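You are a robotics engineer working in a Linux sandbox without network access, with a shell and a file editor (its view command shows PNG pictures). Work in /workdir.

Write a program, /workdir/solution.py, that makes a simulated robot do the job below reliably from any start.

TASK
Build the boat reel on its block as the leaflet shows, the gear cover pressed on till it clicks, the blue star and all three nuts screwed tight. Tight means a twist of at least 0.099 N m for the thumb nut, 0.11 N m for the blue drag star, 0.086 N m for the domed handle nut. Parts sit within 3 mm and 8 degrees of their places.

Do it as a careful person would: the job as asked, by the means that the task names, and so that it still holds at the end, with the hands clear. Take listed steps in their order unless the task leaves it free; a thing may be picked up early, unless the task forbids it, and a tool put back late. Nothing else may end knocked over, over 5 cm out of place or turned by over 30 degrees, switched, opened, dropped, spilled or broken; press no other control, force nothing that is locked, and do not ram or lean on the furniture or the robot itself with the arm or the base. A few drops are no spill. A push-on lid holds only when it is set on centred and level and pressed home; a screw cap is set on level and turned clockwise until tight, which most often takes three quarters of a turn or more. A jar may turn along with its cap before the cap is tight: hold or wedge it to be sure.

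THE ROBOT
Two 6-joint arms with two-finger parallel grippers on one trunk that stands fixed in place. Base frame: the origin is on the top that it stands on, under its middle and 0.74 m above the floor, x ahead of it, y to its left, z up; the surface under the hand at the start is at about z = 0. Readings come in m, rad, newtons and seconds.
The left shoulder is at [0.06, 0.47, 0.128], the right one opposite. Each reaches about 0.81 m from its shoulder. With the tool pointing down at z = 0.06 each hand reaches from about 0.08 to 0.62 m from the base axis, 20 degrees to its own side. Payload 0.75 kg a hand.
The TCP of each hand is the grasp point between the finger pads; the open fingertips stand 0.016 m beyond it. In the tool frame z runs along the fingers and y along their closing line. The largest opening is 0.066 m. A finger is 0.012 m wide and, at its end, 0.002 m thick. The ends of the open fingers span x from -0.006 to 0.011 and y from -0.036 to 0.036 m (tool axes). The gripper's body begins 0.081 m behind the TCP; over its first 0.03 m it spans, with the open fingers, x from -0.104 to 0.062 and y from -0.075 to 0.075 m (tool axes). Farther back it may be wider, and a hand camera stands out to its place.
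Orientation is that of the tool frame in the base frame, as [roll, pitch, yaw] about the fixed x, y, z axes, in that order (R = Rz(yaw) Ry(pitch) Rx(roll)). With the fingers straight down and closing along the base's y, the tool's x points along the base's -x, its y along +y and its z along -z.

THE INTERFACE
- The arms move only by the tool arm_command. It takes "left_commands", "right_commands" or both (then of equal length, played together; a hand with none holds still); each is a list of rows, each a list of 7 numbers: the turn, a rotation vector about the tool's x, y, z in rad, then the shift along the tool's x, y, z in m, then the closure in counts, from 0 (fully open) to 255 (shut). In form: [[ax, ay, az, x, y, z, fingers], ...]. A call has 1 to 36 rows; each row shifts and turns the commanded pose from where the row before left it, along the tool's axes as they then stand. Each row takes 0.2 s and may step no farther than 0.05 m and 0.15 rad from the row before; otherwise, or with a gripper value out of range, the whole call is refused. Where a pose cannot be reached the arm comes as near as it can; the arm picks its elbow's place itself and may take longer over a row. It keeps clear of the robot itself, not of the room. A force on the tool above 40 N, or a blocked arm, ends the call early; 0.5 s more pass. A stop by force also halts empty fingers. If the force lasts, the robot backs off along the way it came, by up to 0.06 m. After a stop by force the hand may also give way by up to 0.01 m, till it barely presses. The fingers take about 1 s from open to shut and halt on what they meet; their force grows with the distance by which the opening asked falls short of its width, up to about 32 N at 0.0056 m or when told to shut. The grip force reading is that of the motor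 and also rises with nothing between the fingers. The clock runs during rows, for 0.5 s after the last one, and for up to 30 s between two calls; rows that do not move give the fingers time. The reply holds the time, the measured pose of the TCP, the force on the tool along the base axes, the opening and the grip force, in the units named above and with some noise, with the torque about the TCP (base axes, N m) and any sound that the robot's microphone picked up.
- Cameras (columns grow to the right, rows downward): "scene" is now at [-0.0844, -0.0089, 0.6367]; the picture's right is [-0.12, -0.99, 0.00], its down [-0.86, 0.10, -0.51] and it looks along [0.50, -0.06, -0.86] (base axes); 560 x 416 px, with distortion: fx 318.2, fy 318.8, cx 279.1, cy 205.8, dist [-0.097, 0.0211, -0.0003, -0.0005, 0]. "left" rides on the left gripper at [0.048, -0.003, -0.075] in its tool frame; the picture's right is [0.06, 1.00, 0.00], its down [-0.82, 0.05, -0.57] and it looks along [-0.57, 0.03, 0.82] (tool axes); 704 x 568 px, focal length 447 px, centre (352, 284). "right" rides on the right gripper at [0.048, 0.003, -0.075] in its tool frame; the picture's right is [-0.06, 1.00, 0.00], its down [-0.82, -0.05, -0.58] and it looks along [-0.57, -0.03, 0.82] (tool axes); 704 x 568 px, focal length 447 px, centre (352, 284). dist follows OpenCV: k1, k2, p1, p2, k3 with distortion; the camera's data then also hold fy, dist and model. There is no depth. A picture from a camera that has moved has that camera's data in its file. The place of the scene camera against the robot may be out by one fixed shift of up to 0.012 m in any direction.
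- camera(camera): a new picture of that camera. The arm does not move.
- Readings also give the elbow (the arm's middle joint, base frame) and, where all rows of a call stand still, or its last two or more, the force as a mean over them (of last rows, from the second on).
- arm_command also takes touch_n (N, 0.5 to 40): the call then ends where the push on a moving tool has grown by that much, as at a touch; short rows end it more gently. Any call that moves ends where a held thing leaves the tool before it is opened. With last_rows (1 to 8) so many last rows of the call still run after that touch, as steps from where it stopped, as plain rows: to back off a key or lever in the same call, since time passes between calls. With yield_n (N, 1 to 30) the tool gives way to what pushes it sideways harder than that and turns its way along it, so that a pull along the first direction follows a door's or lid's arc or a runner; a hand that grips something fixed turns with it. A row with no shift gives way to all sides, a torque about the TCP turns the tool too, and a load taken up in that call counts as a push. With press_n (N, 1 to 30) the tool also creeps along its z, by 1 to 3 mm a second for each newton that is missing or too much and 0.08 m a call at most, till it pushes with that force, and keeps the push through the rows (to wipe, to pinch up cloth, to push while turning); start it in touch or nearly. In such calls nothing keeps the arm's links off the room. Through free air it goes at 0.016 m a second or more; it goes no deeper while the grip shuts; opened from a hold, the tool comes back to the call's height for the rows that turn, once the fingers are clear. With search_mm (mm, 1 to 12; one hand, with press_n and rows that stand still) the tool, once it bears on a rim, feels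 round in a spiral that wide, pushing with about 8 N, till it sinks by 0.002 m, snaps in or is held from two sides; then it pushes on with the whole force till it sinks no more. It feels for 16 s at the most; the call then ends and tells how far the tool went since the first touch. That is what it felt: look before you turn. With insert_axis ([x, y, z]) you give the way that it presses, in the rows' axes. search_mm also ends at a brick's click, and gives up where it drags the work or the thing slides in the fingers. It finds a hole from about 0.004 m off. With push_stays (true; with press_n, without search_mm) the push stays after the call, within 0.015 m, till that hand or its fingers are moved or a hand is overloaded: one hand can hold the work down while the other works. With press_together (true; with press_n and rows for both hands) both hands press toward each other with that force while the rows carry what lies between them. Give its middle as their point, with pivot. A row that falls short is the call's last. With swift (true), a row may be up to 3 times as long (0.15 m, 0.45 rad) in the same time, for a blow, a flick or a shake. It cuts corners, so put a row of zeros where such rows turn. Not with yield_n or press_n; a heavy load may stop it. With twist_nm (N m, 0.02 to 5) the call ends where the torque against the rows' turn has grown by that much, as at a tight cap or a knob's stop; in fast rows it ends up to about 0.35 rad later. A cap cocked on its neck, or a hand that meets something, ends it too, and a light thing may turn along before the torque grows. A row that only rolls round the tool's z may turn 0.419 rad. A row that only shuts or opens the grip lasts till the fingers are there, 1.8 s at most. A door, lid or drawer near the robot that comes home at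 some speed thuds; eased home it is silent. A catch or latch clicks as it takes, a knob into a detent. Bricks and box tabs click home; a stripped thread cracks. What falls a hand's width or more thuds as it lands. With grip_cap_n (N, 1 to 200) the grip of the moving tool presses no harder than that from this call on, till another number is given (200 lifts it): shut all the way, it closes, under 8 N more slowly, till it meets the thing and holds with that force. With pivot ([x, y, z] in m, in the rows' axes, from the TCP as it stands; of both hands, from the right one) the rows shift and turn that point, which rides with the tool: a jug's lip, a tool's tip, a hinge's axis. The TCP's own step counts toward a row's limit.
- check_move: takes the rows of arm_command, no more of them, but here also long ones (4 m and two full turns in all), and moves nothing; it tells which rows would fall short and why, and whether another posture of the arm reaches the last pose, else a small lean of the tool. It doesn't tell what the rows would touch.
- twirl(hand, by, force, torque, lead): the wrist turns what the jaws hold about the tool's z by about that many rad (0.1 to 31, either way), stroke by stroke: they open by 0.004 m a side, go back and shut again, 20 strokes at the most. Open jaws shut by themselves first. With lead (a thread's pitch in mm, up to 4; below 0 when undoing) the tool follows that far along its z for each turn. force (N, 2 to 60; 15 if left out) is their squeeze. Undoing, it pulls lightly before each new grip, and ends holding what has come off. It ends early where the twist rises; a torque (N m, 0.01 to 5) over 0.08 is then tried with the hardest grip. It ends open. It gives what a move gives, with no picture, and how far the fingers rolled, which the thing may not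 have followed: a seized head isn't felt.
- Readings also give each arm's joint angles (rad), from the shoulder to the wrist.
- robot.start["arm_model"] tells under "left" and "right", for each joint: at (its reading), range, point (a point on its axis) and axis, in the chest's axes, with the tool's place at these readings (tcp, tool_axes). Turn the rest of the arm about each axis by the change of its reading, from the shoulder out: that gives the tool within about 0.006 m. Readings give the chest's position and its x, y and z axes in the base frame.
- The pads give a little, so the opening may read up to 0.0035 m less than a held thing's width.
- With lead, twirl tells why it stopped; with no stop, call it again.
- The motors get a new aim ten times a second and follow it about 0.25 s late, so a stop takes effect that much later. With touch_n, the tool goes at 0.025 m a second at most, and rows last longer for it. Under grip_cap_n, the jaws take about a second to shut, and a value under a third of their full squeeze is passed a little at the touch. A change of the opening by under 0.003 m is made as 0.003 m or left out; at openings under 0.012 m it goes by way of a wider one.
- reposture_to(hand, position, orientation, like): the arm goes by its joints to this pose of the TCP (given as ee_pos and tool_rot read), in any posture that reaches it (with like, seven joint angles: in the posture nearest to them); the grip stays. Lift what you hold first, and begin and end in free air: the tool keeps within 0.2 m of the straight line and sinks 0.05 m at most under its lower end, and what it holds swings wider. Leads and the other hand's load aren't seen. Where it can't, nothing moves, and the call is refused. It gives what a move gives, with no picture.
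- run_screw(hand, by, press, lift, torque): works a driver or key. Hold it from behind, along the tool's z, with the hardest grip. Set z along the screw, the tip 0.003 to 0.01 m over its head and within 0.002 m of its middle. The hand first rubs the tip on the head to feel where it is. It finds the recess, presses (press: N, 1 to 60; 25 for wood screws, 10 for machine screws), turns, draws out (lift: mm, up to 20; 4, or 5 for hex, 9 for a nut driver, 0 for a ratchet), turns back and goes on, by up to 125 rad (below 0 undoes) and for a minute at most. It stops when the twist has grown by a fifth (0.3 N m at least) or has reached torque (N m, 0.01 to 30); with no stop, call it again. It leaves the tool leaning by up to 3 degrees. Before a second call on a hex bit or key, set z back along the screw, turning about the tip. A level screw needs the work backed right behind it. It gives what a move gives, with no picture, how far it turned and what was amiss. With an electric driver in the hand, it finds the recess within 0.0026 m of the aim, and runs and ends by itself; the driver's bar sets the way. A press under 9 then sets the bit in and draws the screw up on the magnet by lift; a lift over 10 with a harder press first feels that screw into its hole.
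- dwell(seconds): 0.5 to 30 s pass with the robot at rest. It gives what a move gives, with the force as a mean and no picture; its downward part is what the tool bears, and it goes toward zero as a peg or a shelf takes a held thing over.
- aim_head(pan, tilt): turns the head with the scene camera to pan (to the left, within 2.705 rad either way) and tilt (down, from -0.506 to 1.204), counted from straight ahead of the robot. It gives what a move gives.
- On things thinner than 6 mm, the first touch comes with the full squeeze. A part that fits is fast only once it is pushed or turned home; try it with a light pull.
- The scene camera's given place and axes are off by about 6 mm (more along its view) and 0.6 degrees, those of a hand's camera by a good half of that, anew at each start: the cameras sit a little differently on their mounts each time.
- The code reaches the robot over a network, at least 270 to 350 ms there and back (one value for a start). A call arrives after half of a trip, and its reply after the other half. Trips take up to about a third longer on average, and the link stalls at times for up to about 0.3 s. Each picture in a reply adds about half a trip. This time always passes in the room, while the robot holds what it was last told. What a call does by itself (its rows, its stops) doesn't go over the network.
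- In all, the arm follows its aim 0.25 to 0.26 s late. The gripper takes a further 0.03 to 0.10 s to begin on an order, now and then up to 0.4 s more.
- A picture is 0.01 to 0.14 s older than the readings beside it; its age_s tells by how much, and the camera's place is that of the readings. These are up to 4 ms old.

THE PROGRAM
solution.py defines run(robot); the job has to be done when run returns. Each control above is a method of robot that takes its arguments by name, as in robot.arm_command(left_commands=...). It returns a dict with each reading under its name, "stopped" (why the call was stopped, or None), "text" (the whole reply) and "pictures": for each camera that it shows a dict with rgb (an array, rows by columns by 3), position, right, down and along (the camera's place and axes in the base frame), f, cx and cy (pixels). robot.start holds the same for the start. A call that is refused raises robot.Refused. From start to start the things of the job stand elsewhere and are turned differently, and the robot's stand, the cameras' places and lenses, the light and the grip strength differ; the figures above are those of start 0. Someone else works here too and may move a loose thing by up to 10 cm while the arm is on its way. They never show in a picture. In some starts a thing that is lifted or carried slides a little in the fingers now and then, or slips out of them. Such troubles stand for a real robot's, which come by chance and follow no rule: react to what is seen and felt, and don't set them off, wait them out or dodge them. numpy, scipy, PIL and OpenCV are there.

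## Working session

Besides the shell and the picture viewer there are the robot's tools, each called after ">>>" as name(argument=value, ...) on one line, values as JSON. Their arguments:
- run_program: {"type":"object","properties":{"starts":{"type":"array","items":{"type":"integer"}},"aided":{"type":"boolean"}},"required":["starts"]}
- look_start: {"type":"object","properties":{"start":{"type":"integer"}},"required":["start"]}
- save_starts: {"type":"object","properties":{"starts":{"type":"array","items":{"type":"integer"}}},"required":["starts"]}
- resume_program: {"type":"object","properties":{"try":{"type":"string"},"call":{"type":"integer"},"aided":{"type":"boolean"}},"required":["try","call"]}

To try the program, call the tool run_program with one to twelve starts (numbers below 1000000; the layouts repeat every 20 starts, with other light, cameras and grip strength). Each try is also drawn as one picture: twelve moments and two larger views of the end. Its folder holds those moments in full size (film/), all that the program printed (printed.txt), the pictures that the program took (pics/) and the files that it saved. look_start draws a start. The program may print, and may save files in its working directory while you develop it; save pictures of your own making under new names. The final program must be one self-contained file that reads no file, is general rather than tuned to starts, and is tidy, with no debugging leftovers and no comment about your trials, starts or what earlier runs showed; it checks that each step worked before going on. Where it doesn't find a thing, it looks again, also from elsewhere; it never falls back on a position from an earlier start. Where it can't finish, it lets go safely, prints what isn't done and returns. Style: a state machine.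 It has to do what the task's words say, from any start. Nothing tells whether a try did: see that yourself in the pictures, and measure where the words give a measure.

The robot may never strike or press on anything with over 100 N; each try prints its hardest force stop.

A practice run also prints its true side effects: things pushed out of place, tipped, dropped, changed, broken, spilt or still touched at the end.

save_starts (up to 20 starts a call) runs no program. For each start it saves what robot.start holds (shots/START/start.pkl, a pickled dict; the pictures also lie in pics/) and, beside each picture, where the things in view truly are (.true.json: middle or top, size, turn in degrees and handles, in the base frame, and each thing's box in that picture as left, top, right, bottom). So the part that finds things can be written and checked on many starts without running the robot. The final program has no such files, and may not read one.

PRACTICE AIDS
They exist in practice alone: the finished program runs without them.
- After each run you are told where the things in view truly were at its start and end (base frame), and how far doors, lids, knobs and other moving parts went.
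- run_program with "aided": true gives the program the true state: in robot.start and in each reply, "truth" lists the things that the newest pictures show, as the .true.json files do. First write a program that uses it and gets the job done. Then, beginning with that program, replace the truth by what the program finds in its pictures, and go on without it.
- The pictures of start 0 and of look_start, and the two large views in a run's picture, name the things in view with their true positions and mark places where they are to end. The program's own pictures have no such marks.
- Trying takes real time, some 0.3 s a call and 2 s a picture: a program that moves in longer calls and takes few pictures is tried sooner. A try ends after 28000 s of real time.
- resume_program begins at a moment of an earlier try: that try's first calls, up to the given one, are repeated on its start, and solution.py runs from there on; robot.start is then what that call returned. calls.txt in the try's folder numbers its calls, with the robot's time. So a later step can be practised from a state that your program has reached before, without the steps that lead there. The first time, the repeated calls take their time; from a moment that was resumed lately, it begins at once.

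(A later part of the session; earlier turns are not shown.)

```bash
cd /workdir; ls; ls src dev tools runs; wc -l src/* dev/*; cat src/00_head.py src/10_geometry.py
```

```text
dev
pics
runs
shots
solution.py
src
start0
tools
dev:
__pycache__
ba.py
fit1.py
fit2.py
fit_fingers.py
kin.py
lib.py
model0.py
xlib.py

runs:
002_start1
003_start0
004_start3
005_start19
005_start2
006_start3
007_start2

src:
00_head.py
10_geometry.py
20_shapes.py
30_vision.py

tools:
mont.py
truth.py
      9 src/00_head.py
     74 src/10_geometry.py
    109 src/20_shapes.py
    118 src/30_vision.py
      0 dev/__pycache__
     59 dev/ba.py
     17 dev/fit1.py
     19 dev/fit2.py
     34 dev/fit_fingers.py
     19 dev/kin.py
     35 dev/lib.py
    101 dev/model0.py
     37 dev/xlib.py
    631 total
import math

import cv2
import numpy as np
from scipy.spatial.transform import Rotation

MM = 1e-3
DEG = math.pi / 180
UP = np.array([0.0, 0.0, 1.0])
# ---------------------------------------------------------------- geometry

def rot(vector):
    """Rotation matrix of a rotation vector."""
    return cv2.Rodrigues(np.asarray(vector, float))[0]


def rotvec(matrix):
    return Rotation.from_matrix(matrix).as_rotvec()


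def rot_x(angle):
    c, s = math.cos(angle), math.sin(angle)
    return np.array([[1, 0, 0], [0, c, -s], [0, s, c]])


def rot_y(angle):
    c, s = math.cos(angle), math.sin(angle)
    return np.array([[c, 0, s], [0, 1, 0], [-s, 0, c]])


def rot_z(angle):
    c, s = math.cos(angle), math.sin(angle)
    return np.array([[c, -s, 0], [s, c, 0], [0, 0, 1]])


def unit(vector):
    return vector / (np.linalg.norm(vector, axis=-1, keepdims=True) + 1e-12)


def wrap(angle, period=2 * math.pi):
    return (angle + period / 2) % period - period / 2


def turn_between(a, b):
    """The smallest rotation that takes direction a to direction b."""
    axis = np.cross(a, b)
    return rot(unit(axis) * math.atan2(np.linalg.norm(axis), np.dot(a, b)))


class Pose:
    """A rigid placement: position p and rotation matrix R."""

    def __init__(self, p=(0, 0, 0), R=None):
        self.p = np.array(p, float)
        self.R = np.eye(3) if R is None else np.array(R, float)

    def __mul__(self, other):
        return Pose(self.p + self.R @ other.p, self.R @ other.R)

    def __call__(self, points):
        return np.asarray(points, float) @ self.R.T + self.p

    def inv(self):
        return Pose(-self.R.T @ self.p, self.R.T)

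    def nudged(self, step):
        """Shifted by step[:3] and turned about its own origin by step[3:], in the outer axes."""
        return Pose(self.p + step[:3], rot(step[3:]) @ self.R)

    def shifted(self, shift):
        return Pose(self.p + shift, self.R)

    def minus(self, other):
        """The step with which other.nudged(step) is this pose."""
        return np.r_[self.p - other.p, rotvec(self.R @ other.R.T)]

    @property
    def yaw(self):
        return math.atan2(self.R[1, 0] - self.R[0, 1], self.R[0, 0] + self.R[1, 1])

    @property
    def tilt(self):
        return math.acos(np.clip(self.R[2, 2], -1, 1))wc: dev/__pycache__: Is a directory
```

```bash
cd /workdir; cat src/20_shapes.py src/30_vision.py
```

```text
# ---------------------------------------------------------------- shapes of the things

ANY, BLUE, RED, BRASS, DARK, LIGHT = range(6)


def arc(cx, cy, radius, start=0.0, end=360.0, count=12):
    angles = np.radians(np.linspace(start, end, count))
    return np.c_[cx + radius * np.cos(angles), cy + radius * np.sin(angles)]


def box(x0, x1, y0, y1):
    return np.array([[x0, y0], [x1, y0], [x1, y1], [x0, y1]], float)


class Shape:
    """Upright solids that hide things, and the edges to look for. Built in mm, kept in m.

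    Each edge point has a tangent, a direction out of its face and a cue: the colour that is
    expected to fade in that direction.
    """

    def __init__(self):
        self.cylinders, self.prisms, self.flanks = [], [], []
        self.points, self.tangents, self.outward = (np.zeros((0, 3)) for _ in range(3))
        self.cues, self.weights = np.zeros(0, int), np.zeros(0)

    def _add(self, points, tangents, outward, cue, weight):
        self.points = np.vstack([self.points, points * MM])
        self.tangents = np.vstack([self.tangents, tangents])
        self.outward = np.vstack([self.outward, outward])
        self.cues = np.r_[self.cues, np.full(len(points), cue)]
        self.weights = np.r_[self.weights, np.full(len(points), weight)]
        return self

    def ring(self, cx, cy, radius, z, cue=ANY, count=24, hole=False, weight=1.0):
        angles = (np.arange(count) + 0.5) * 2 * math.pi / count
        out = np.c_[np.cos(angles), np.sin(angles), np.zeros(count)]
        return self._add(out * radius + [cx, cy, z], np.cross(UP, out), -out if hole else out, cue, weight)

    def outline(self, corners, z, cue=ANY, count=48, weight=1.0):
        """The edge of a counter-clockwise polygon at height z."""
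        sides = np.roll(corners, -1, 0) - corners
        lengths = np.linalg.norm(sides, axis=1)
        ends = np.cumsum(lengths)
        along = (np.arange(count) + 0.5) * ends[-1] / count
        k = np.searchsorted(ends, along)
        tangents = np.c_[unit(sides[k]), np.zeros(count)]
        flat = corners[k] + tangents[:, :2] * (along - ends[k] + lengths[k])[:, None]
        return self._add(np.c_[flat, np.full(count, z)], tangents, np.cross(tangents, UP), cue, weight)

    def segment(self, start, end, outward, cue=ANY, count=8, weight=1.0):
        start, end = np.array(start, float), np.array(end, float)
        points = start + (np.arange(count) + 0.5)[:, None] / count * (end - start)
        return self._add(points, np.tile(unit(end - start), (count, 1)), np.tile(outward, (count, 1)), cue, weight)

    def cylinder(self, cx, cy, radius, z0, z1, cue=ANY, flank=0, weight=1.0):
        """A solid cylinder, with so many edge points on each side of its silhouette."""
        self.cylinders.append(np.array([cx, cy, radius, z0, z1]) * MM)
        for z in z0 + (np.arange(flank) + 0.5) * (z1 - z0) / max(flank, 1):
            self.flanks.append([cx * MM, cy * MM, z * MM, radius * MM, cue, weight])
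        return self

    def prism(self, corners, z0, z1):
        """A solid on a convex, counter-clockwise polygon."""
        sides = np.roll(corners, -1, 0) - corners
        keep = np.linalg.norm(sides, axis=1) > 1e-6
        normals = np.cross(np.c_[unit(sides[keep]), np.zeros(keep.sum())], UP)
        offsets = np.sum(normals[:, :2] * corners[keep], axis=1)
        self.prisms.append((np.vstack([normals, UP, -UP]), np.r_[offsets, z1, -z0] * MM))
        return self

    def edges(self, eye):
        """Points, tangents, outward directions, cues and weights as seen from eye (own axes)."""
        parts = [(self.points, self.tangents, self.outward, self.cues, self.weights)]
        if self.flanks:
            f = np.array(self.flanks)
            toward = (eye - f[:, :3]) * [1, 1, 0]
            cos = np.clip(f[:, 3] / (np.linalg.norm(toward, axis=1) + 1e-9), 0, 1)[:, None]
            toward = unit(toward)
            for side in (1, -1):
                out = toward * cos + side * np.cross(UP, toward) * np.sqrt(1 - cos ** 2)
                parts.append((f[:, :3] + out * f[:, 3:4], np.tile(UP, (len(f), 1)), out,
                              f[:, 4].astype(int), f[:, 5] * (cos[:, 0] < 0.7)))
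        return [np.concatenate(column) for column in zip(*parts)]

    def hides(self, eye, points, grow=0.0):
        """Which of the points lie behind the solids, seen from eye (all in own axes)."""
        hidden = np.zeros(len(points), bool)
        rays = points - eye
        reach = 1 - (0.6 * MM + 3 * max(grow, 0)) / np.linalg.norm(rays, axis=1)
        grow -= 0.12 * MM
        rays = np.where(np.abs(rays) < 1e-9, 1e-9, rays)
        flat = rays[:, 0] ** 2 + rays[:, 1] ** 2
        for cx, cy, radius, z0, z1 in self.cylinders:
            ox, oy = eye[0] - cx, eye[1] - cy
            half = (ox * rays[:, 0] + oy * rays[:, 1]) / flat
            root = half ** 2 - (ox * ox + oy * oy - (radius + grow) ** 2) / flat
            width = np.sqrt(np.maximum(root, 0))
            a, b = (z0 - grow - eye[2]) / rays[:, 2], (z1 + grow - eye[2]) / rays[:, 2]
            enter = np.maximum(np.maximum(-half - width, np.minimum(a, b)), 0)
            leave = np.minimum(np.minimum(-half + width, np.maximum(a, b)), reach)
            hidden |= (root > 0) & (enter < leave)
        for normals, offsets in self.prisms:
            speed = rays @ normals.T
            speed = np.where(np.abs(speed) < 1e-12, 1e-12, speed)
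            at = (offsets + grow - normals @ eye) / speed
            enter = np.where(speed < 0, at, 0).max(axis=1)
            hidden |= np.maximum(enter, 0) < np.minimum(np.where(speed > 0, at, 1).min(axis=1), reach)
        return hidden
# ---------------------------------------------------------------- pictures and edge fitting

def colour_cues(rgb):
    """How much of each cue's colour there is in the given pixels (last axis: r, g, b)."""
    r, g, b = rgb[..., 0], rgb[..., 1], rgb[..., 2]
    total = r + g + b + 24
    level = 0.25 * np.log(total)
    return np.stack([np.zeros_like(r), 1.5 * (b - r) / total, (r - g) / total,
                     1.5 * (np.minimum(r, g) - b) / total, -level, level], axis=-1)


class View:
    """One picture, free of distortion, with the pose of its camera (x right, y down, z ahead)."""

    def __init__(self, picture):
        rgb = np.asarray(picture["rgb"], np.float32)
        self.f, self.centre = float(picture["f"]), np.array([picture["cx"], picture["cy"]], float) - 0.5
        if picture.get("dist") is not None:
            lens = np.array([[self.f, 0, self.centre[0]], [0, picture["fy"], self.centre[1]], [0, 0, 1]])
            plain = np.array([[self.f, 0, self.centre[0]], [0, self.f, self.centre[1]], [0, 0, 1]])
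            rgb = cv2.undistort(rgb, lens, np.asarray(picture["dist"], float), None, plain)
        self.rgb = cv2.GaussianBlur(rgb, (0, 0), 0.6)
        self.height, self.width = rgb.shape[:2]
        axes = np.c_[picture["right"], picture["down"], picture["along"]]
        self.pose = Pose(picture["position"], Rotation.from_matrix(axes).as_matrix())
        self.free = np.ones(rgb.shape[:2], bool)

    def project(self, points, pose=None):
        """Pixels and depths of points."""
        pose = pose or self.pose
        local = (points - pose.p) @ pose.R
        depth = local[..., 2]
        return local[..., :2] / np.maximum(depth, 1e-3)[..., None] * self.f + self.centre, depth

    def rays(self, pixels):
        flat = (np.asarray(pixels, float) - self.centre) / self.f
        return np.concatenate([flat, np.ones(flat.shape[:-1] + (1,))], axis=-1) @ self.pose.R.T

    def on_level(self, pixels, z):
        """The points at height z that the pixels show."""
        rays = self.rays(pixels)
        return self.pose.p + rays * ((z - self.pose.p[2]) / np.minimum(rays[..., 2], -1e-3))[..., None]

    def shows(self, pixels, depth, margin=3):
        """Which pixels lie in the picture and are not covered by the robot."""
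        u, v = pixels[..., 0], pixels[..., 1]
        inside = (depth > 0.02) & (u >= margin) & (v >= margin) & (u < self.width - margin) & (v < self.height - margin)
        return inside & self.free[np.clip(v, 0, self.height - 1).astype(int), np.clip(u, 0, self.width - 1).astype(int)]

    def sample(self, pixels, image=None):
        """Colours at a 2-d array of pixels."""
        pixels = pixels.astype(np.float32)
        return cv2.remap(self.rgb if image is None else image, pixels[..., 0], pixels[..., 1],
                         cv2.INTER_LINEAR, borderMode=cv2.BORDER_REPLICATE)


class Body:
    """A shape at a pose."""

    def __init__(self, shape, pose):
        self.shape, self.pose = shape, pose

    def hides(self, eye, points, grow=0.0):
        back = self.pose.inv()
        return self.shape.hides(back(eye), back(points), grow)


class Edges:
    """The visible edge points of a body in a view, and the picture's edges found near each of them."""

    def __init__(self, view, body, others=(), reach=6.0, grow=0.0):
        points, tangents, outward, cues, weights = body.shape.edges(body.pose.inv()(view.pose.p))
        world = body.pose(points)
        pixels, depth = view.project(world)
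        self.index = np.flatnonzero(view.shows(pixels, depth) & (weights > 0))
        for other in {id(b): b for b in (body, *others)}.values():
            if len(self.index):
                self.index = self.index[~other.hides(view.pose.p, world[self.index], 0 if other is body else grow)]
        k = self.index
        self.view, self.body, self.points, self.weights, self.cues = view, body, points[k], weights[k], cues[k]
        self.pixels = pixels[k]
        along = unit(view.project(body.pose(points[k] + 0.1 * MM * tangents[k]))[0] - self.pixels)
        self.normals = along[:, ::-1] * [1, -1]
        out = view.project(body.pose(points[k] + 0.1 * MM * outward[k]))[0] - self.pixels
        self.normals *= np.where(np.sum(self.normals * out, axis=1) < 0, -1, 1)[:, None]
        self.offsets, self.strengths = np.zeros((len(k), 4)), np.zeros((len(k), 4))
        if len(k) and reach:
            self._search(along, reach)

    def _search(self, along, reach):
        steps = np.arange(-round(reach) - 3, round(reach) + 3.01, 0.5)
        line = self.pixels[:, None] + steps[:, None] * self.normals[:, None]
        profile = sum(self.view.sample(line + side * along[:, None]) for side in (-1.2, 0, 1.2)) / 3
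        slope = np.linalg.norm(profile[:, 2:] - profile[:, :-2], axis=2)[:, 4:-4]
        before, after = profile[:, 2:-8], profile[:, 8:-2]
        contrast = slope / ((before + after).mean(axis=2) / 2 + 25)
        fade = np.take_along_axis(colour_cues(before) - colour_cues(after), self.cues[:, None, None], axis=2)[..., 0]
        strength = contrast ** 2 / (contrast ** 2 + 0.09 ** 2)
        strength *= np.where(self.cues[:, None] == ANY, 1, np.clip(fade / 0.05, 0, 1))
        left, middle, right = slope[:, :-2], slope[:, 1:-1], slope[:, 2:]
        fine = 0.25 * (left - right) / np.minimum(left - 2 * middle + right, -1e-6)
        strength = strength[:, 1:-1] * ((middle >= left) & (middle > right))
        strength *= np.sqrt(middle / (cv2.dilate(slope, np.ones((1, 13), np.uint8))[:, 1:-1] + 1e-6))
        best = np.argsort(-strength, axis=1)[:, :4]
        self.offsets = np.take_along_axis(steps[6:-6] + np.clip(fine, -0.5, 0.5), best, axis=1)
        self.strengths = np.take_along_axis(strength, best, axis=1)

    def match(self, camera, pose, spread, points=None):
        """Misfit in pixels, its weight, the points and the misfit's gradient in space."""
        world = pose(self.points if points is None else points)
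        pixels, depth = self.view.project(world, camera)
        misfit = np.sum((pixels - self.pixels) * self.normals, axis=1)[:, None] - self.offsets
        belief = self.strengths * np.exp(-0.5 * (misfit / spread) ** 2)
        total = belief.sum(axis=1)
        flat = (pixels - self.view.centre) / self.view.f
        gradient = np.c_[self.normals, -np.sum(self.normals * flat, axis=1)] * (self.view.f / depth)[:, None]
        return ((belief * misfit).sum(axis=1) / (total + 1e-9), self.weights * total / (total + 0.25),
                world, gradient @ camera.R.T)
```

```bash
cd /workdir; cat dev/lib.py dev/ba.py dev/kin.py dev/xlib.py
```

```text
"""Loads the parts of the program into one namespace for offline work."""
import glob,os,json,pickle,sys
for _f in sorted(glob.glob('/workdir/src/*.py')): exec(compile(open(_f).read(),_f,'exec'))
from PIL import Image
np.set_printoptions(precision=2,suppress=True,linewidth=170)
def loadpic(png):
    d=json.load(open(png[:-4]+'.json')); d['rgb']=np.array(Image.open(png).convert('RGB')); return d
def draw(view,edges,scale=2,crop=None,spread=1.0):
    im=np.clip(view.rgb,0,255).astype(np.uint8).copy(); im[~view.free]//=2
    x0,y0,x1,y1=crop or (0,0,view.width,view.height)
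    im=cv2.resize(im[y0:y1,x0:x1],None,fx=scale,fy=scale,interpolation=cv2.INTER_CUBIC)
    for e in edges:
        if not len(e.points): continue
        m,w,world,_=e.match(view.pose,e.body.pose,spread)
        px=view.project(world)[0]
        for p,ww in zip(px,w/np.maximum(e.weights,1e-6)):
            c=((p-[x0,y0]+0.5)*scale-0.5)*16
            cv2.circle(im,(int(c[0]),int(c[1])),16,(0,255,0) if ww>0.5 else (255,0,255),-1,cv2.LINE_AA,4)
    return im
def tile(ims,cols,out='/workdir/pics/m.png'):
    h=max(i.shape[0] for i in ims);w=max(i.shape[1] for i in ims)
    W=np.zeros((h*((len(ims)+cols-1)//cols),w*cols,3),np.uint8)
    for k,i in enumerate(ims): W[k//cols*h:k//cols*h+i.shape[0],k%cols*w:k%cols*w+i.shape[1]]=i
    Image.fromarray(W).save(out)
def label(im,t): cv2.putText(im,str(t),(3,14),cv2.FONT_HERSHEY_SIMPLEX,0.5,(255,255,0),1,cv2.LINE_AA); return im
def ortho(view,pose,x0,x1,y0,y1,z,s=6,grid=10,gamma=0.7):
    """Top view in a part's axes (mm): picture right = -y, up = +x."""
    Y,X=np.meshgrid(np.arange(y1,y0,-1/s),np.arange(x1,x0,-1/s))
    P=pose(np.stack([X,Y,np.full_like(X,z)],-1)*MM)
    im=view.sample(view.project(P)[0]); im=(255*(np.clip(im,0,255)/255)**gamma).astype(np.uint8).copy()
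    for x in range(int(np.ceil(x0/grid))*grid,int(x1)+1,grid):
        cv2.putText(im,str(x),(0,int((x1-x)*s)+3),0,0.35,(255,255,0))
        for y in range(int(np.ceil(y0/grid))*grid,int(y1)+1,grid): cv2.circle(im,(int(round((y1-y)*s)),int(round((x1-x)*s))),1,(0,255,0),-1)
    for y in range(int(np.ceil(y0/grid))*grid,int(y1)+1,grid): cv2.putText(im,str(y),(int((y1-y)*s)-8,im.shape[0]-3),0,0.35,(255,255,0))
    return im
"""Offline bundle adjustment of poses and shape dimensions on picture edges."""
from lib import *
class Var:
    def __init__(s,pose,sig): s.pose=pose; s.prior=pose; s.sig=np.array(sig,float)
def ba(obs,geo,free,schedule,gsig=3.0,verbose=True):
    """obs: list of (view, camVar, [(builder(geo)->Shape, poseVar or Pose, use)]) ; geo dict, free names."""
    g0=dict(geo)
    for reach,spread in schedule:
        vars_={}
        for v,cam,bs in obs:
            for x in [cam]+[b[1] for b in bs]:
                if isinstance(x,Var): vars_.setdefault(id(x),(x,len(vars_)*6))
        n=len(vars_)*6; N=n+len(free)
        cache={}
        def shape(b,k=None):
            if (b,k) not in cache:
                g=dict(geo)
                if k: g[k]+=0.01
                cache[b,k]=b(g)
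            return cache[b,k]
        E=[]
        for v,cam,bs in obs:
            v.pose=cam.pose if isinstance(cam,Var) else cam
            bodies=[Body(shape(b[0]),b[1].pose if isinstance(b[1],Var) else b[1]) for b in bs]
            for b,body in zip(bs,bodies):
                if len(b)>2 and not b[2]: continue
                e=Edges(v,body,bodies,reach)
                if not len(e.points): continue
                eye=body.pose.inv()(v.pose.p)
                D=np.stack([(shape(b[0],k).edges(eye)[0][e.index]-e.points)/0.01 for k in free],2) if free else np.zeros((len(e.points),3,0))
                E.append((e,cam,b[1],D))
        dg=np.zeros(len(free))
        for it in range(4):
            H=np.zeros((N,N));b_=np.zeros(N);ss=0;sw=0;tot=0
            for e,cam,pv,D in E:
                cp=cam.pose if isinstance(cam,Var) else cam; bp=pv.pose if isinstance(pv,Var) else pv
                m,w,X,G=e.match(cp,bp,spread,e.points+D@dg)
                cols=[];J=[]
                if isinstance(cam,Var): J.append(-np.c_[G,np.cross(X-cp.p,G)]); o=vars_[id(cam)][1]; cols+=range(o,o+6)
                if isinstance(pv,Var): J.append(np.c_[G,np.cross(X-bp.p,G)]); o=vars_[id(pv)][1]; cols+=range(o,o+6)
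                J.append(np.einsum('ni,nik->nk',G@bp.R,D)); cols+=range(n,N)
                J=np.hstack(J); H[np.ix_(cols,cols)]+=J.T@(J*w[:,None]); b_[cols]-=J.T@(w*m); ss+=(w*m*m).sum(); sw+=w.sum(); tot+=e.weights.sum()
            for x,o in vars_.values():
                H[o:o+6,o:o+6]+=np.diag(1/x.sig**2); b_[o:o+6]-=x.pose.minus(x.prior)/x.sig**2
            for i,k in enumerate(free): H[n+i,n+i]+=1/gsig**2; b_[n+i]-=(geo[k]+dg[i]-g0[k])/gsig**2
            d=np.linalg.solve(H,b_)
            for x,o in vars_.values(): x.pose=x.pose.nudged(d[o:o+6])
            dg+=d[n:]
        for i,k in enumerate(free): geo[k]+=dg[i]
        if verbose: print('reach',reach,'spread',spread,'rms %.2f'%np.sqrt(ss/sw),'found %.2f'%(sw/tot))
    sd=np.sqrt(np.diag(np.linalg.inv(H)))
    if verbose and free: print(' '.join('%s=%.2f(%.2f)'%(k,geo[k],sd[n+i]) for i,k in enumerate(free)))
    for v,cam,bs in obs: v.pose=cam.pose if isinstance(cam,Var) else cam
def show(o,geo,**kw):
    v,cam,bs=o
    v.pose=cam.pose if isinstance(cam,Var) else cam
    bodies=[Body(b[0](geo),b[1].pose if isinstance(b[1],Var) else b[1]) for b in bs]
    return draw(v,[Edges(v,b,bodies,3) for b in bodies],**kw)
def toolpose(r,h): return Pose(r[h+'_ee_pos'],Rotation.from_euler('xyz',r[h+'_tool_rot']).as_matrix())
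import numpy as np
from scipy.spatial.transform import Rotation as Ro
def rz(a): c,s=np.cos(a),np.sin(a); return np.array([[c,-s,0],[s,c,0],[0,0,1.]])
def ry(a): c,s=np.cos(a),np.sin(a); return np.array([[c,0,s],[0,1.,0],[-s,0,c]])
UP=np.array([0.05955,0,0.3]); L1=np.hypot(UP[0],UP[2]); A1=np.arctan2(UP[0],UP[2]); L2=0.3; L3=0.1997
def fk(h,q):
    s=1 if h=='right' else -1
    p=np.array([0.06,-0.47*s,0.128]); R=rz(s*q[0])@ry(q[1]); p=p+R@UP
    R=R@ry(q[2]); p=p+R[:,2]*L2
    R=R@rz(s*q[3])@ry(q[4])@rz(s*q[5]); return p+R[:,2]*L3,R
def ik(h,p,R):
    s=1 if h=='right' else -1
    w=p-R[:,2]*L3-np.array([0.06,-0.47*s,0.128])
    a=np.arctan2(w[1],w[0]); d=np.linalg.norm(w)
    c=(d*d-L1*L1-L2*L2)/(2*L1*L2); e=np.arccos(np.clip(c,-1,1))
    t=np.arctan2(np.hypot(w[0],w[1]),w[2])-np.arctan2(L2*np.sin(e),L1+L2*np.cos(e))
    q1=t-A1;q2=e+A1
    M=(rz(a)@ry(q1+q2)).T@R
    return np.array([s*a,q1,q2,s*np.arctan2(M[1,2],M[0,2]),np.arccos(M[2,2]),s*np.arctan2(M[2,1],-M[2,0])])
import numpy as np, pickle, os, sys, time
from scipy.spatial.transform import Rotation as Ro
np.set_printoptions(precision=4,suppress=True,linewidth=160)
DOWN=np.diag([-1.,1,-1])
def Rv(v): return Ro.from_rotvec(v).as_matrix()
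def Rz(a): return Rv([0,0,a])
def Ry(a): return Rv([0,a,0])
def Rx(a): return Rv([a,0,0])
def R_of(r,h): return Ro.from_euler('xyz',r[h+'_tool_rot']).as_matrix()
def rows_to(p0,R0,p1,R1,g,step=0.04,astep=0.14):
    rv=Ro.from_matrix(R0.T@R1).as_rotvec()
    n=max(1,int(np.ceil(max(np.linalg.norm(p1-p0)/step,np.linalg.norm(rv)/astep))))
    rows=[];R=R0
    for i in range(n):
        rows.append(list(rv/n)+list(R.T@(p1-p0)/n)+[g]); R=R@Rv(rv/n)
    return [[float(x) for x in r] for r in rows]
class X:
    def __init__(s,robot):
        s.robot=robot; s.r=robot.start; s.log=[]; s.n=0
        s.cmd={h:(np.array(s.r[h+'_ee_pos']),R_of(s.r,h)) for h in ('left','right')}
        s.g={'left':0,'right':0}
    def call(s,name,**kw):
        r=getattr(s.robot,name)(**kw); s.n+=1
        if 'left_ee_pos' in r: s.r=r
        s.log.append((name,kw,{k:v for k,v in r.items() if k!='pictures'},r.get('pictures'),{k:v for k,v in s.r.items() if k not in('pictures','text')}))
        return r
    def go(s,h,p,R,g=None,step=0.04,extra=0,quiet=False,**kw):
        if g is not None: s.g[h]=g
        p=np.array(p,float); p0,R0=s.cmd[h]
        rows=rows_to(p0,R0,p,R,s.g[h],step)+[[0,0,0,0,0,0,s.g[h]]]*extra
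        for i in range(0,len(rows),36): r=s.call('arm_command',**{h+'_commands':rows[i:i+36]},**kw)
        s.cmd[h]=(p,R)
        if not quiet: print(s.n,'go',h,p,'err',((np.array(r[h+'_ee_pos'])-p)*1e3).round(1),np.degrees(Ro.from_matrix(R_of(r,h)@R.T).as_rotvec()).round(1),r[h+'_ft_force'],r['t'],r['stopped'],r[h+'_finger_gap'])
        return r
    def pic(s,h):
        r=s.call('camera',camera=h); return r['pictures'][h]
    def save(s,name='log.pkl'): pickle.dump(s.log,open(name,'wb'))
```

```bash
cd /workdir; cat dev/model0.py dev/fit2.py; cat solution.py
```

```text
from ba import *
FG=dict(w=5.04,t=1.56,ox=19.9,oy=44.7,ix=35.8,iy=10.0)
def finger(gap):
    def b(_):
        g=FG; s=Shape()
        for k in (1,-1):
            y=gap*500
            A=np.array([g['w']+2.5,k*y,16]);B=np.array([-g['w']+2.5,k*y,16]);C=A+[0,k*g['t'],0]
            s.segment(A+[-1,0,0],B+[1,0,0],[0,-k,0],DARK,8)
            s.segment(A+[0,0.4*k,0],C-[0,0.4*k,0],[1,0,0.3],DARK,2)
            d=np.array([g['ox']/100,k*g['oy']/100,-1]); s.segment(C+d*1,C+d*28,[1,k,0],DARK,16)
            d=np.array([-g['ix']/100,k*g['iy']/100,-1]); s.segment(B+d*1,B+d*45,[-1,-k,0],DARK,20)
        return s
    return b
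def mask_fingers(v,mount,gap):
    m=np.zeros((v.height,v.width),np.uint8)
    for k in (1,-1):
        y=gap*500
        P=np.array([[7.5,y,16],[7.5,y+1.6,16],[16.5,y+21.7,-29],[16.5,y+120,-29],[-25,y+120,-50],[-26.1,y+6.6,-50],[-2.5,y,16]])*[1,k,1]*MM
        cv2.fillPoly(m,[np.round(v.project(P,mount)[0]).astype(np.int32)],1)
    v.free=cv2.dilate(m,np.ones((9,9),np.uint8))==0
def calib_mount(pics):
    obs=[];cam=None
    for pic,r,h in pics:
        v=View(pic); cam=cam or Var(toolpose(r,h).inv()*v.pose,[.005]*3+[.35*DEG]*3)
        if r[h+'_finger_gap']>0.01: obs.append((v,cam,[(finger(r[h+'_finger_gap']),Pose())]))
    ba(obs,{},[],[(40,20),(30,10),(15,6),(8,3),(5,1.5),(4,0.8)],verbose=False)
    return cam.pose
def classmap():
    M=np.zeros((400,500),np.uint8)
    def fill(poly,c): cv2.fillPoly(M,[np.round((poly[:,::-1]+[500,400])/2-0.5).astype(np.int32)],c)
    fill(box(-230,165,-360,360),1); fill(box(-150,150,-275,275),2); fill(box(-112,-8,-78,62),3)
    fill(box(-105,-15,-28,45),0); fill(box(-86,-34,-26,24),4); fill(box(-27,27,137,219),4)
    return M
CM=classmap()
def coarse(v,sig,seed=0):
    rng=np.random.default_rng(seed)
    px=np.stack(np.meshgrid(np.arange(4,v.width,9),np.arange(4,v.height,9)),-1).reshape(-1,2)
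    px=px[v.free[px[:,1],px[:,0]]]
    c=colour_cues(cv2.blur(v.rgb,(5,5))[px[:,1],px[:,0]])
    blue=np.clip((c[:,BLUE]+0.03)/0.1,-1,1); red=np.clip((c[:,RED]-0.2)/0.08,-1,1)
    ref=np.median(c[c[:,BLUE]>0.05,LIGHT]); dark=np.clip((ref-c[:,LIGHT]-0.13)/0.05,-1,1)
    wood=np.minimum(-blue,-red); board=np.minimum(blue,-dark); block=np.minimum(dark,-red)
    S=np.c_[np.zeros(len(px))+0.5,wood,board,block*1.5-0.5,red*2-1]
    rays=np.c_[(px-v.centre)/v.f,np.ones(len(px))]
    mean=np.zeros(6);C=np.diag(np.square(sig))
    for it in range(14):
        X=rng.multivariate_normal(mean,C,200)
        R=Rotation.from_rotvec(X[:,3:]).as_matrix()@v.pose.R; p=v.pose.p+X[:,:3]
        d=rays@R.transpose(0,2,1); t=(0.02-p[:,None,2])/np.minimum(d[...,2],-0.05)
        ij=((p[:,None,:2]+d[...,:2]*t[...,None])*500+[200,250]).astype(int)
        cl=CM[np.clip(ij[...,0],0,399),np.clip(ij[...,1],0,499)]
        sc=S[np.arange(len(px)),cl].sum(1)-2*((X/sig)**2).sum(1)
        top=X[np.argsort(-sc)[:30]]; C=0.4*C+0.6*((top-mean).T@(top-mean))/30; mean=top.mean(0)
    return v.pose.nudged(mean)
GEO=dict(bx=149.5,by=274.5,kx=52,ky0=-78,ky1=62,kz=26,rx=28.5,rr=10,rz=34,cx0=27,cx1=45,cy=21,cz=35,hx=37,hy=11,hr=3.6,hz=38,
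 px=22,py=22,qx=22,qy=22,pr=3.6,qr=3.3,pz=85,sr=2.5,sz=102,nr=2.5,nz=107,wr=5.5,wz=35,
 ly0=-56,ly1=29,lx=28.5,lr=8,lz=6,lh=3.2,ln=2.9,dy=-24,dr=4,dz=53,er=2.5,ez=64,gr=17.5,gh=4.4,sdr=15,sdh=4.5)
def rounded(h,r): return np.vstack([arc(sx*(h-r),sy*(h-r),r,a,a+90,7) for sx,sy,a in((1,1,0),(-1,1,90),(-1,-1,180),(1,-1,270))])
def board(g): return Shape().outline(box(-g['bx'],g['bx'],-g['by'],g['by']),14,BLUE,200)
def frame(g):
    s=Shape(); k=box(-g['kx'],g['kx'],g['ky0'],g['ky1'])
    s.prism(k,14,g['kz']).outline(k,g['kz'],DARK,120)
    r=rounded(g['rx'],g['rr']); s.prism(r,g['kz'],g['rz']).outline(r,g['rz'],RED,64)
    for sx in (1,-1):
        c=box(*sorted([sx*g['cx0'],sx*g['cx1']]),-g['cy'],g['cy']); s.prism(c,g['kz'],g['cz']).outline(c,g['cz'],LIGHT,40)
        for sy in(1,-1): s.ring(sx*g['hx'],sy*g['hy'],g['hr'],g['hz'],count=12)
        s.cylinder(sx*g['px'],g['py'],g['pr'],g['rz'],g['pz'],flank=8).ring(sx*g['px'],g['py'],g['pr'],g['pz'],count=16)
        s.cylinder(sx*g['qx'],-g['qy'],g['qr'],g['rz'],g['pz'],flank=8).ring(sx*g['qx'],-g['qy'],g['qr'],g['pz'],count=16)
        s.cylinder(sx*g['px'],g['py'],g['sr'],g['pz'],g['sz'],flank=5).ring(sx*g['px'],g['py'],g['sr']-0.4,g['sz'],count=12)
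    s.cylinder(0,0,g['nr'],g['rz'],g['nz']-1,flank=10).ring(0,0,g['nr'],g['nz']-1,count=12).ring(0,0,g['wr'],g['wz'],ANY,16)
    return s
def plate_outline(g):
    x,r=g['lx'],g['lr']
    return np.vstack([arc(x-r,g['ly1']-r,r,0,90,7),arc(r-x,g['ly1']-r,r,90,180,7),arc(0,g['ly0']+x,x,180,360,21)])
def plate(g):
    s=Shape(); o=plate_outline(g); s.prism(o,0,g['lz']).outline(o,g['lz'],RED,80)
    for sx in(1,-1): s.ring(sx*g['px'],g['py'],g['lh'],g['lz'],RED,12,hole=True)
    s.ring(0,0,g['ln'],g['lz'],RED,12,hole=True)
    s.cylinder(0,g['dy'],g['dr'],g['lz'],g['dz'],flank=10).cylinder(0,g['dy'],g['er'],g['dz'],g['ez']-1,flank=3).ring(0,g['dy'],g['er'],g['ez']-1,count=12).ring(0,g['dy'],g['dr'],g['dz'],count=12)
    return s
def gear(g): return Shape().cylinder(0,0,g['gr'],0,9).ring(0,0,g['gr'],9,BRASS,32).ring(0,0,g['gh'],9,BRASS,12,hole=True)
def disc(g): return Shape().cylinder(0,0,g['sdr'],0,4).ring(0,0,g['sdr'],4,ANY,32).ring(0,0,g['sdh'],4,ANY,12,hole=True)
GEO.update(bx=148,by=273,kz=28,kb=0,rx=28.5,ry0=-34.5,ry1=32.5,rr0=15,rr1=12,rz=40,cx1=44,cy=21,cz=38,hz=41.5,hr=3.4,px=22,py=23.3,qx=19,qy=26.5,pr=4.2,qr=3.5,pz=85,sz=102,nz=107,wr=5,wz=41,
  ly0=-54,ly1=32.5,lx=28.5,lr0=25,lr1=12,lz=7,dr=4,er=2.5,dz=52,lh=3.4,ln=3,f1=27,f2=30.5,fx=21,fz=70,f3=36.5,f4=38.5,fw=31,fy=70,gr=17.5)
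def rounded(x,y0,y1,r0,r1): return np.vstack([arc(x-r1,y1-r1,r1,0,90,7),arc(r1-x,y1-r1,r1,90,180,7),arc(r0-x,y0+r0,r0,180,270,9),arc(x-r0,y0+r0,r0,270,360,9)])
def frame(g):
    s=Shape(); k=box(-g['kx'],g['kx'],g['ky0'],g['ky1']); e=g['kb']
    s.prism(k,14,g['kz']).outline(k,g['kz'],DARK,120).outline(box(-g['kx']-e,g['kx']+e,g['ky0']-e,g['ky1']+e),14.5,DARK,80,0.5)
    r=rounded(g['rx'],g['ry0'],g['ry1'],g['rr0'],g['rr1']); s.prism(r,g['kz'],g['rz']).outline(r,g['rz'],RED,64)
    b=box(-g['fx'],g['fx'],g['f1'],g['f2']); s.prism(b,g['fz']-14,g['fz']).outline(b,g['fz'],ANY,24)
    b=box(-g['fw'],g['fw'],g['f3'],g['f4']); s.prism(b,g['fy']-14,g['fy']).outline(b,g['fy'],ANY,32)
    for sx in (1,-1):
        c=box(*sorted([sx*28,sx*g['cx1']]),-g['cy'],g['cy']); s.prism(c,g['kz'],g['cz']).outline(c,g['cz'],LIGHT,40)
        for sy in(1,-1): s.ring(sx*g['hx'],sy*g['hy'],g['hr'],g['hz'],count=12)
        s.cylinder(sx*g['px'],g['py'],g['pr'],g['rz'],g['pz'],flank=8).ring(sx*g['px'],g['py'],g['pr'],g['pz'],count=16)
        s.cylinder(sx*g['qx'],-g['qy'],g['qr'],g['rz'],g['pz'],flank=8).ring(sx*g['qx'],-g['qy'],g['qr'],g['pz'],count=16)
        s.cylinder(sx*g['px'],g['py'],g['sr'],g['pz'],g['sz'],flank=5).ring(sx*g['px'],g['py'],g['sr']-0.4,g['sz'],count=12)
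    s.cylinder(0,0,g['nr'],g['rz'],g['nz']-1,flank=10).ring(0,0,g['nr'],g['nz']-1,count=12).ring(0,0,g['wr'],g['wz'],ANY,16)
    return s
def plate_outline(g): return rounded(g['lx'],g['ly0'],g['ly1'],g['lr0'],g['lr1'])
import sys; sys.path.insert(0,'/workdir/dev')
from model0 import *
data=pickle.load(open('/tmp/d1.pkl','rb')); _,poses,pp=pickle.load(open('/tmp/d2.pkl','rb'))
geo=dict(GEO); obs=[]
plateV=Var(Pose([0,0.189,0.021]),[.003,.005,1e-6,1e-6,1e-6,1e-6])
scene=[(board,Pose()),(frame,Pose([-0.06,0,0])),(plate,plateV),(gear,Pose([.09,.17,.014])),(disc,Pose([.085,.085,.021])),(disc,Pose([.085,0,.021]))]
for d,p in zip(data,poses):
    v=View(d['pic']); M=Pose(*d['M2']); mask_fingers(v,M,d['r'][d['h']+'_finger_gap'])
    obs.append((v,Var(Pose(*p),[.03]*3+[6*DEG]*3),scene))
ba(obs,geo,[],[(20,8),(12,5),(8,3),(6,2)])
ba(obs,geo,[k for k in geo if k not in ('rr','lr','cx0')],[(8,3),(6,2),(6,2),(5,1.5),(5,1.5),(4,1),(4,1),(4,.7),(4,.7)],gsig=3)
print(plateV.pose.p*1e3)
pickle.dump((geo,[(o[1].pose.p,o[1].pose.R) for o in obs],plateV.pose.p),open('/tmp/d3.pkl','wb'))
for i,(o,d) in enumerate(zip(obs,data)):
    v=o[0]; bodies=[Body(b[0](geo),b[1].pose if isinstance(b[1],Var) else b[1]) for b in o[2]]
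    ww=[(e.match(v.pose,e.body.pose,1)[1].sum(),e.weights.sum()) for e in [Edges(v,b,bodies,3) for b in bodies] if len(e.points)]
    ww=np.sum(ww,0) if ww else [0,1]
    print(i,d['run'][:3],d['h'],'%.2f %d'%(ww[0]/ww[1],ww[1]),(o[1].pose*Pose(*d['M2']).inv()).shifted(d['B']).minus(toolpose(d['r'],d['h']))*([1e3]*3+[1/DEG]*3))
tile([label(show(obs[i],geo,scale=1),i) for i in (1,3,9,13,18,34)],3)
import sys,re; sys.path.insert(0,'/workdir/dev')
from xlib import *
from kin import *
def run(robot):
    x=X(robot)
    f=open('out.txt','w')
    x.go('left',[0.3,0.47,0.25],DOWN,quiet=True)
    x.go('right',[0.3,-0.47,0.25],DOWN,quiet=True)
    def chk(h,pts,R):
        p0,R0=x.cmd[h]
        rows=[list(Ro.from_matrix(R0.T@R).as_rotvec())+[0,0,0,0]]
        for p in pts:
            rows.append([0,0,0]+list(R.T@(np.array(p)-p0))+[0]); p0=np.array(p)
        r=robot.check_move(**{h+'_commands':[[float(v) for v in r] for r in rows]})
        return r['text']
    for h,s in (('left',-1),):
      for r in (0.25,0.4):
        for a in (78,82,86,90,94,100):
            A=[30,60,a]
            pts=[[0.06+r*np.cos(np.radians(a)),-0.47*s+s*r*np.sin(np.radians(a)),0.06] for a in A]
            t=chk(h,pts,DOWN)
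            print(h,r,a,t[30:],file=f)
    f.close()
    # survey for the geometry of the frame and for the arm's errors
    B=np.array([0.29,0.0,0]); F=B+[-0.06,0,0]
    import contextlib
    with open('moves.txt','w') as g, contextlib.redirect_stdout(g):
      for h,s in (('left',-1),('right',1)):
        x.go(h,F+[0,-0.1*s,0.2],DOWN); x.pic(h)
        for psi in (0,0.8,1.57,2.4,3.14,3.9,-0.8,-1.4):
            a=psi*s
            cur=getattr(x,'a_'+h,0)
            for k in np.linspace(cur,a,int(abs(a-cur)/2)+2)[1:-1]: x.go(h,F+[0,0,0.16],Rz(k)@DOWN)
            setattr(x,'a_'+h,a)
            x.go(h,F+Rz(a)@[-0.015,0,0]+[0,-0.015*s,0.15],Rz(a)@DOWN); x.pic(h)
        for p,psi,tilt in (([0.0,-0.12,0.10],1.57,0.5),([-0.02,-0.1,0.16],1.57,0.2),([0.1,-0.05,0.13],2.6,0.4),([0,-0.2,0.25],1.2,0),([0.1,-0.2,0.2],2.,0),([-0.07,-0.15,0.15],0.8,0.0)):
            p=np.array(p)*[1,s,1]
            x.go(h,F+p+[0,0,0.05],Rz(psi*s)@DOWN)
            x.go(h,F+p,Rz(psi*s)@Ry(-tilt)@DOWN); x.pic(h)
        for c in (60,120,180,255,0):
            x.go(h,*x.cmd[h],g=c,extra=3); x.pic(h)
        x.go(h,[0.25,-0.35*s,0.25],DOWN)
    x.save()
```

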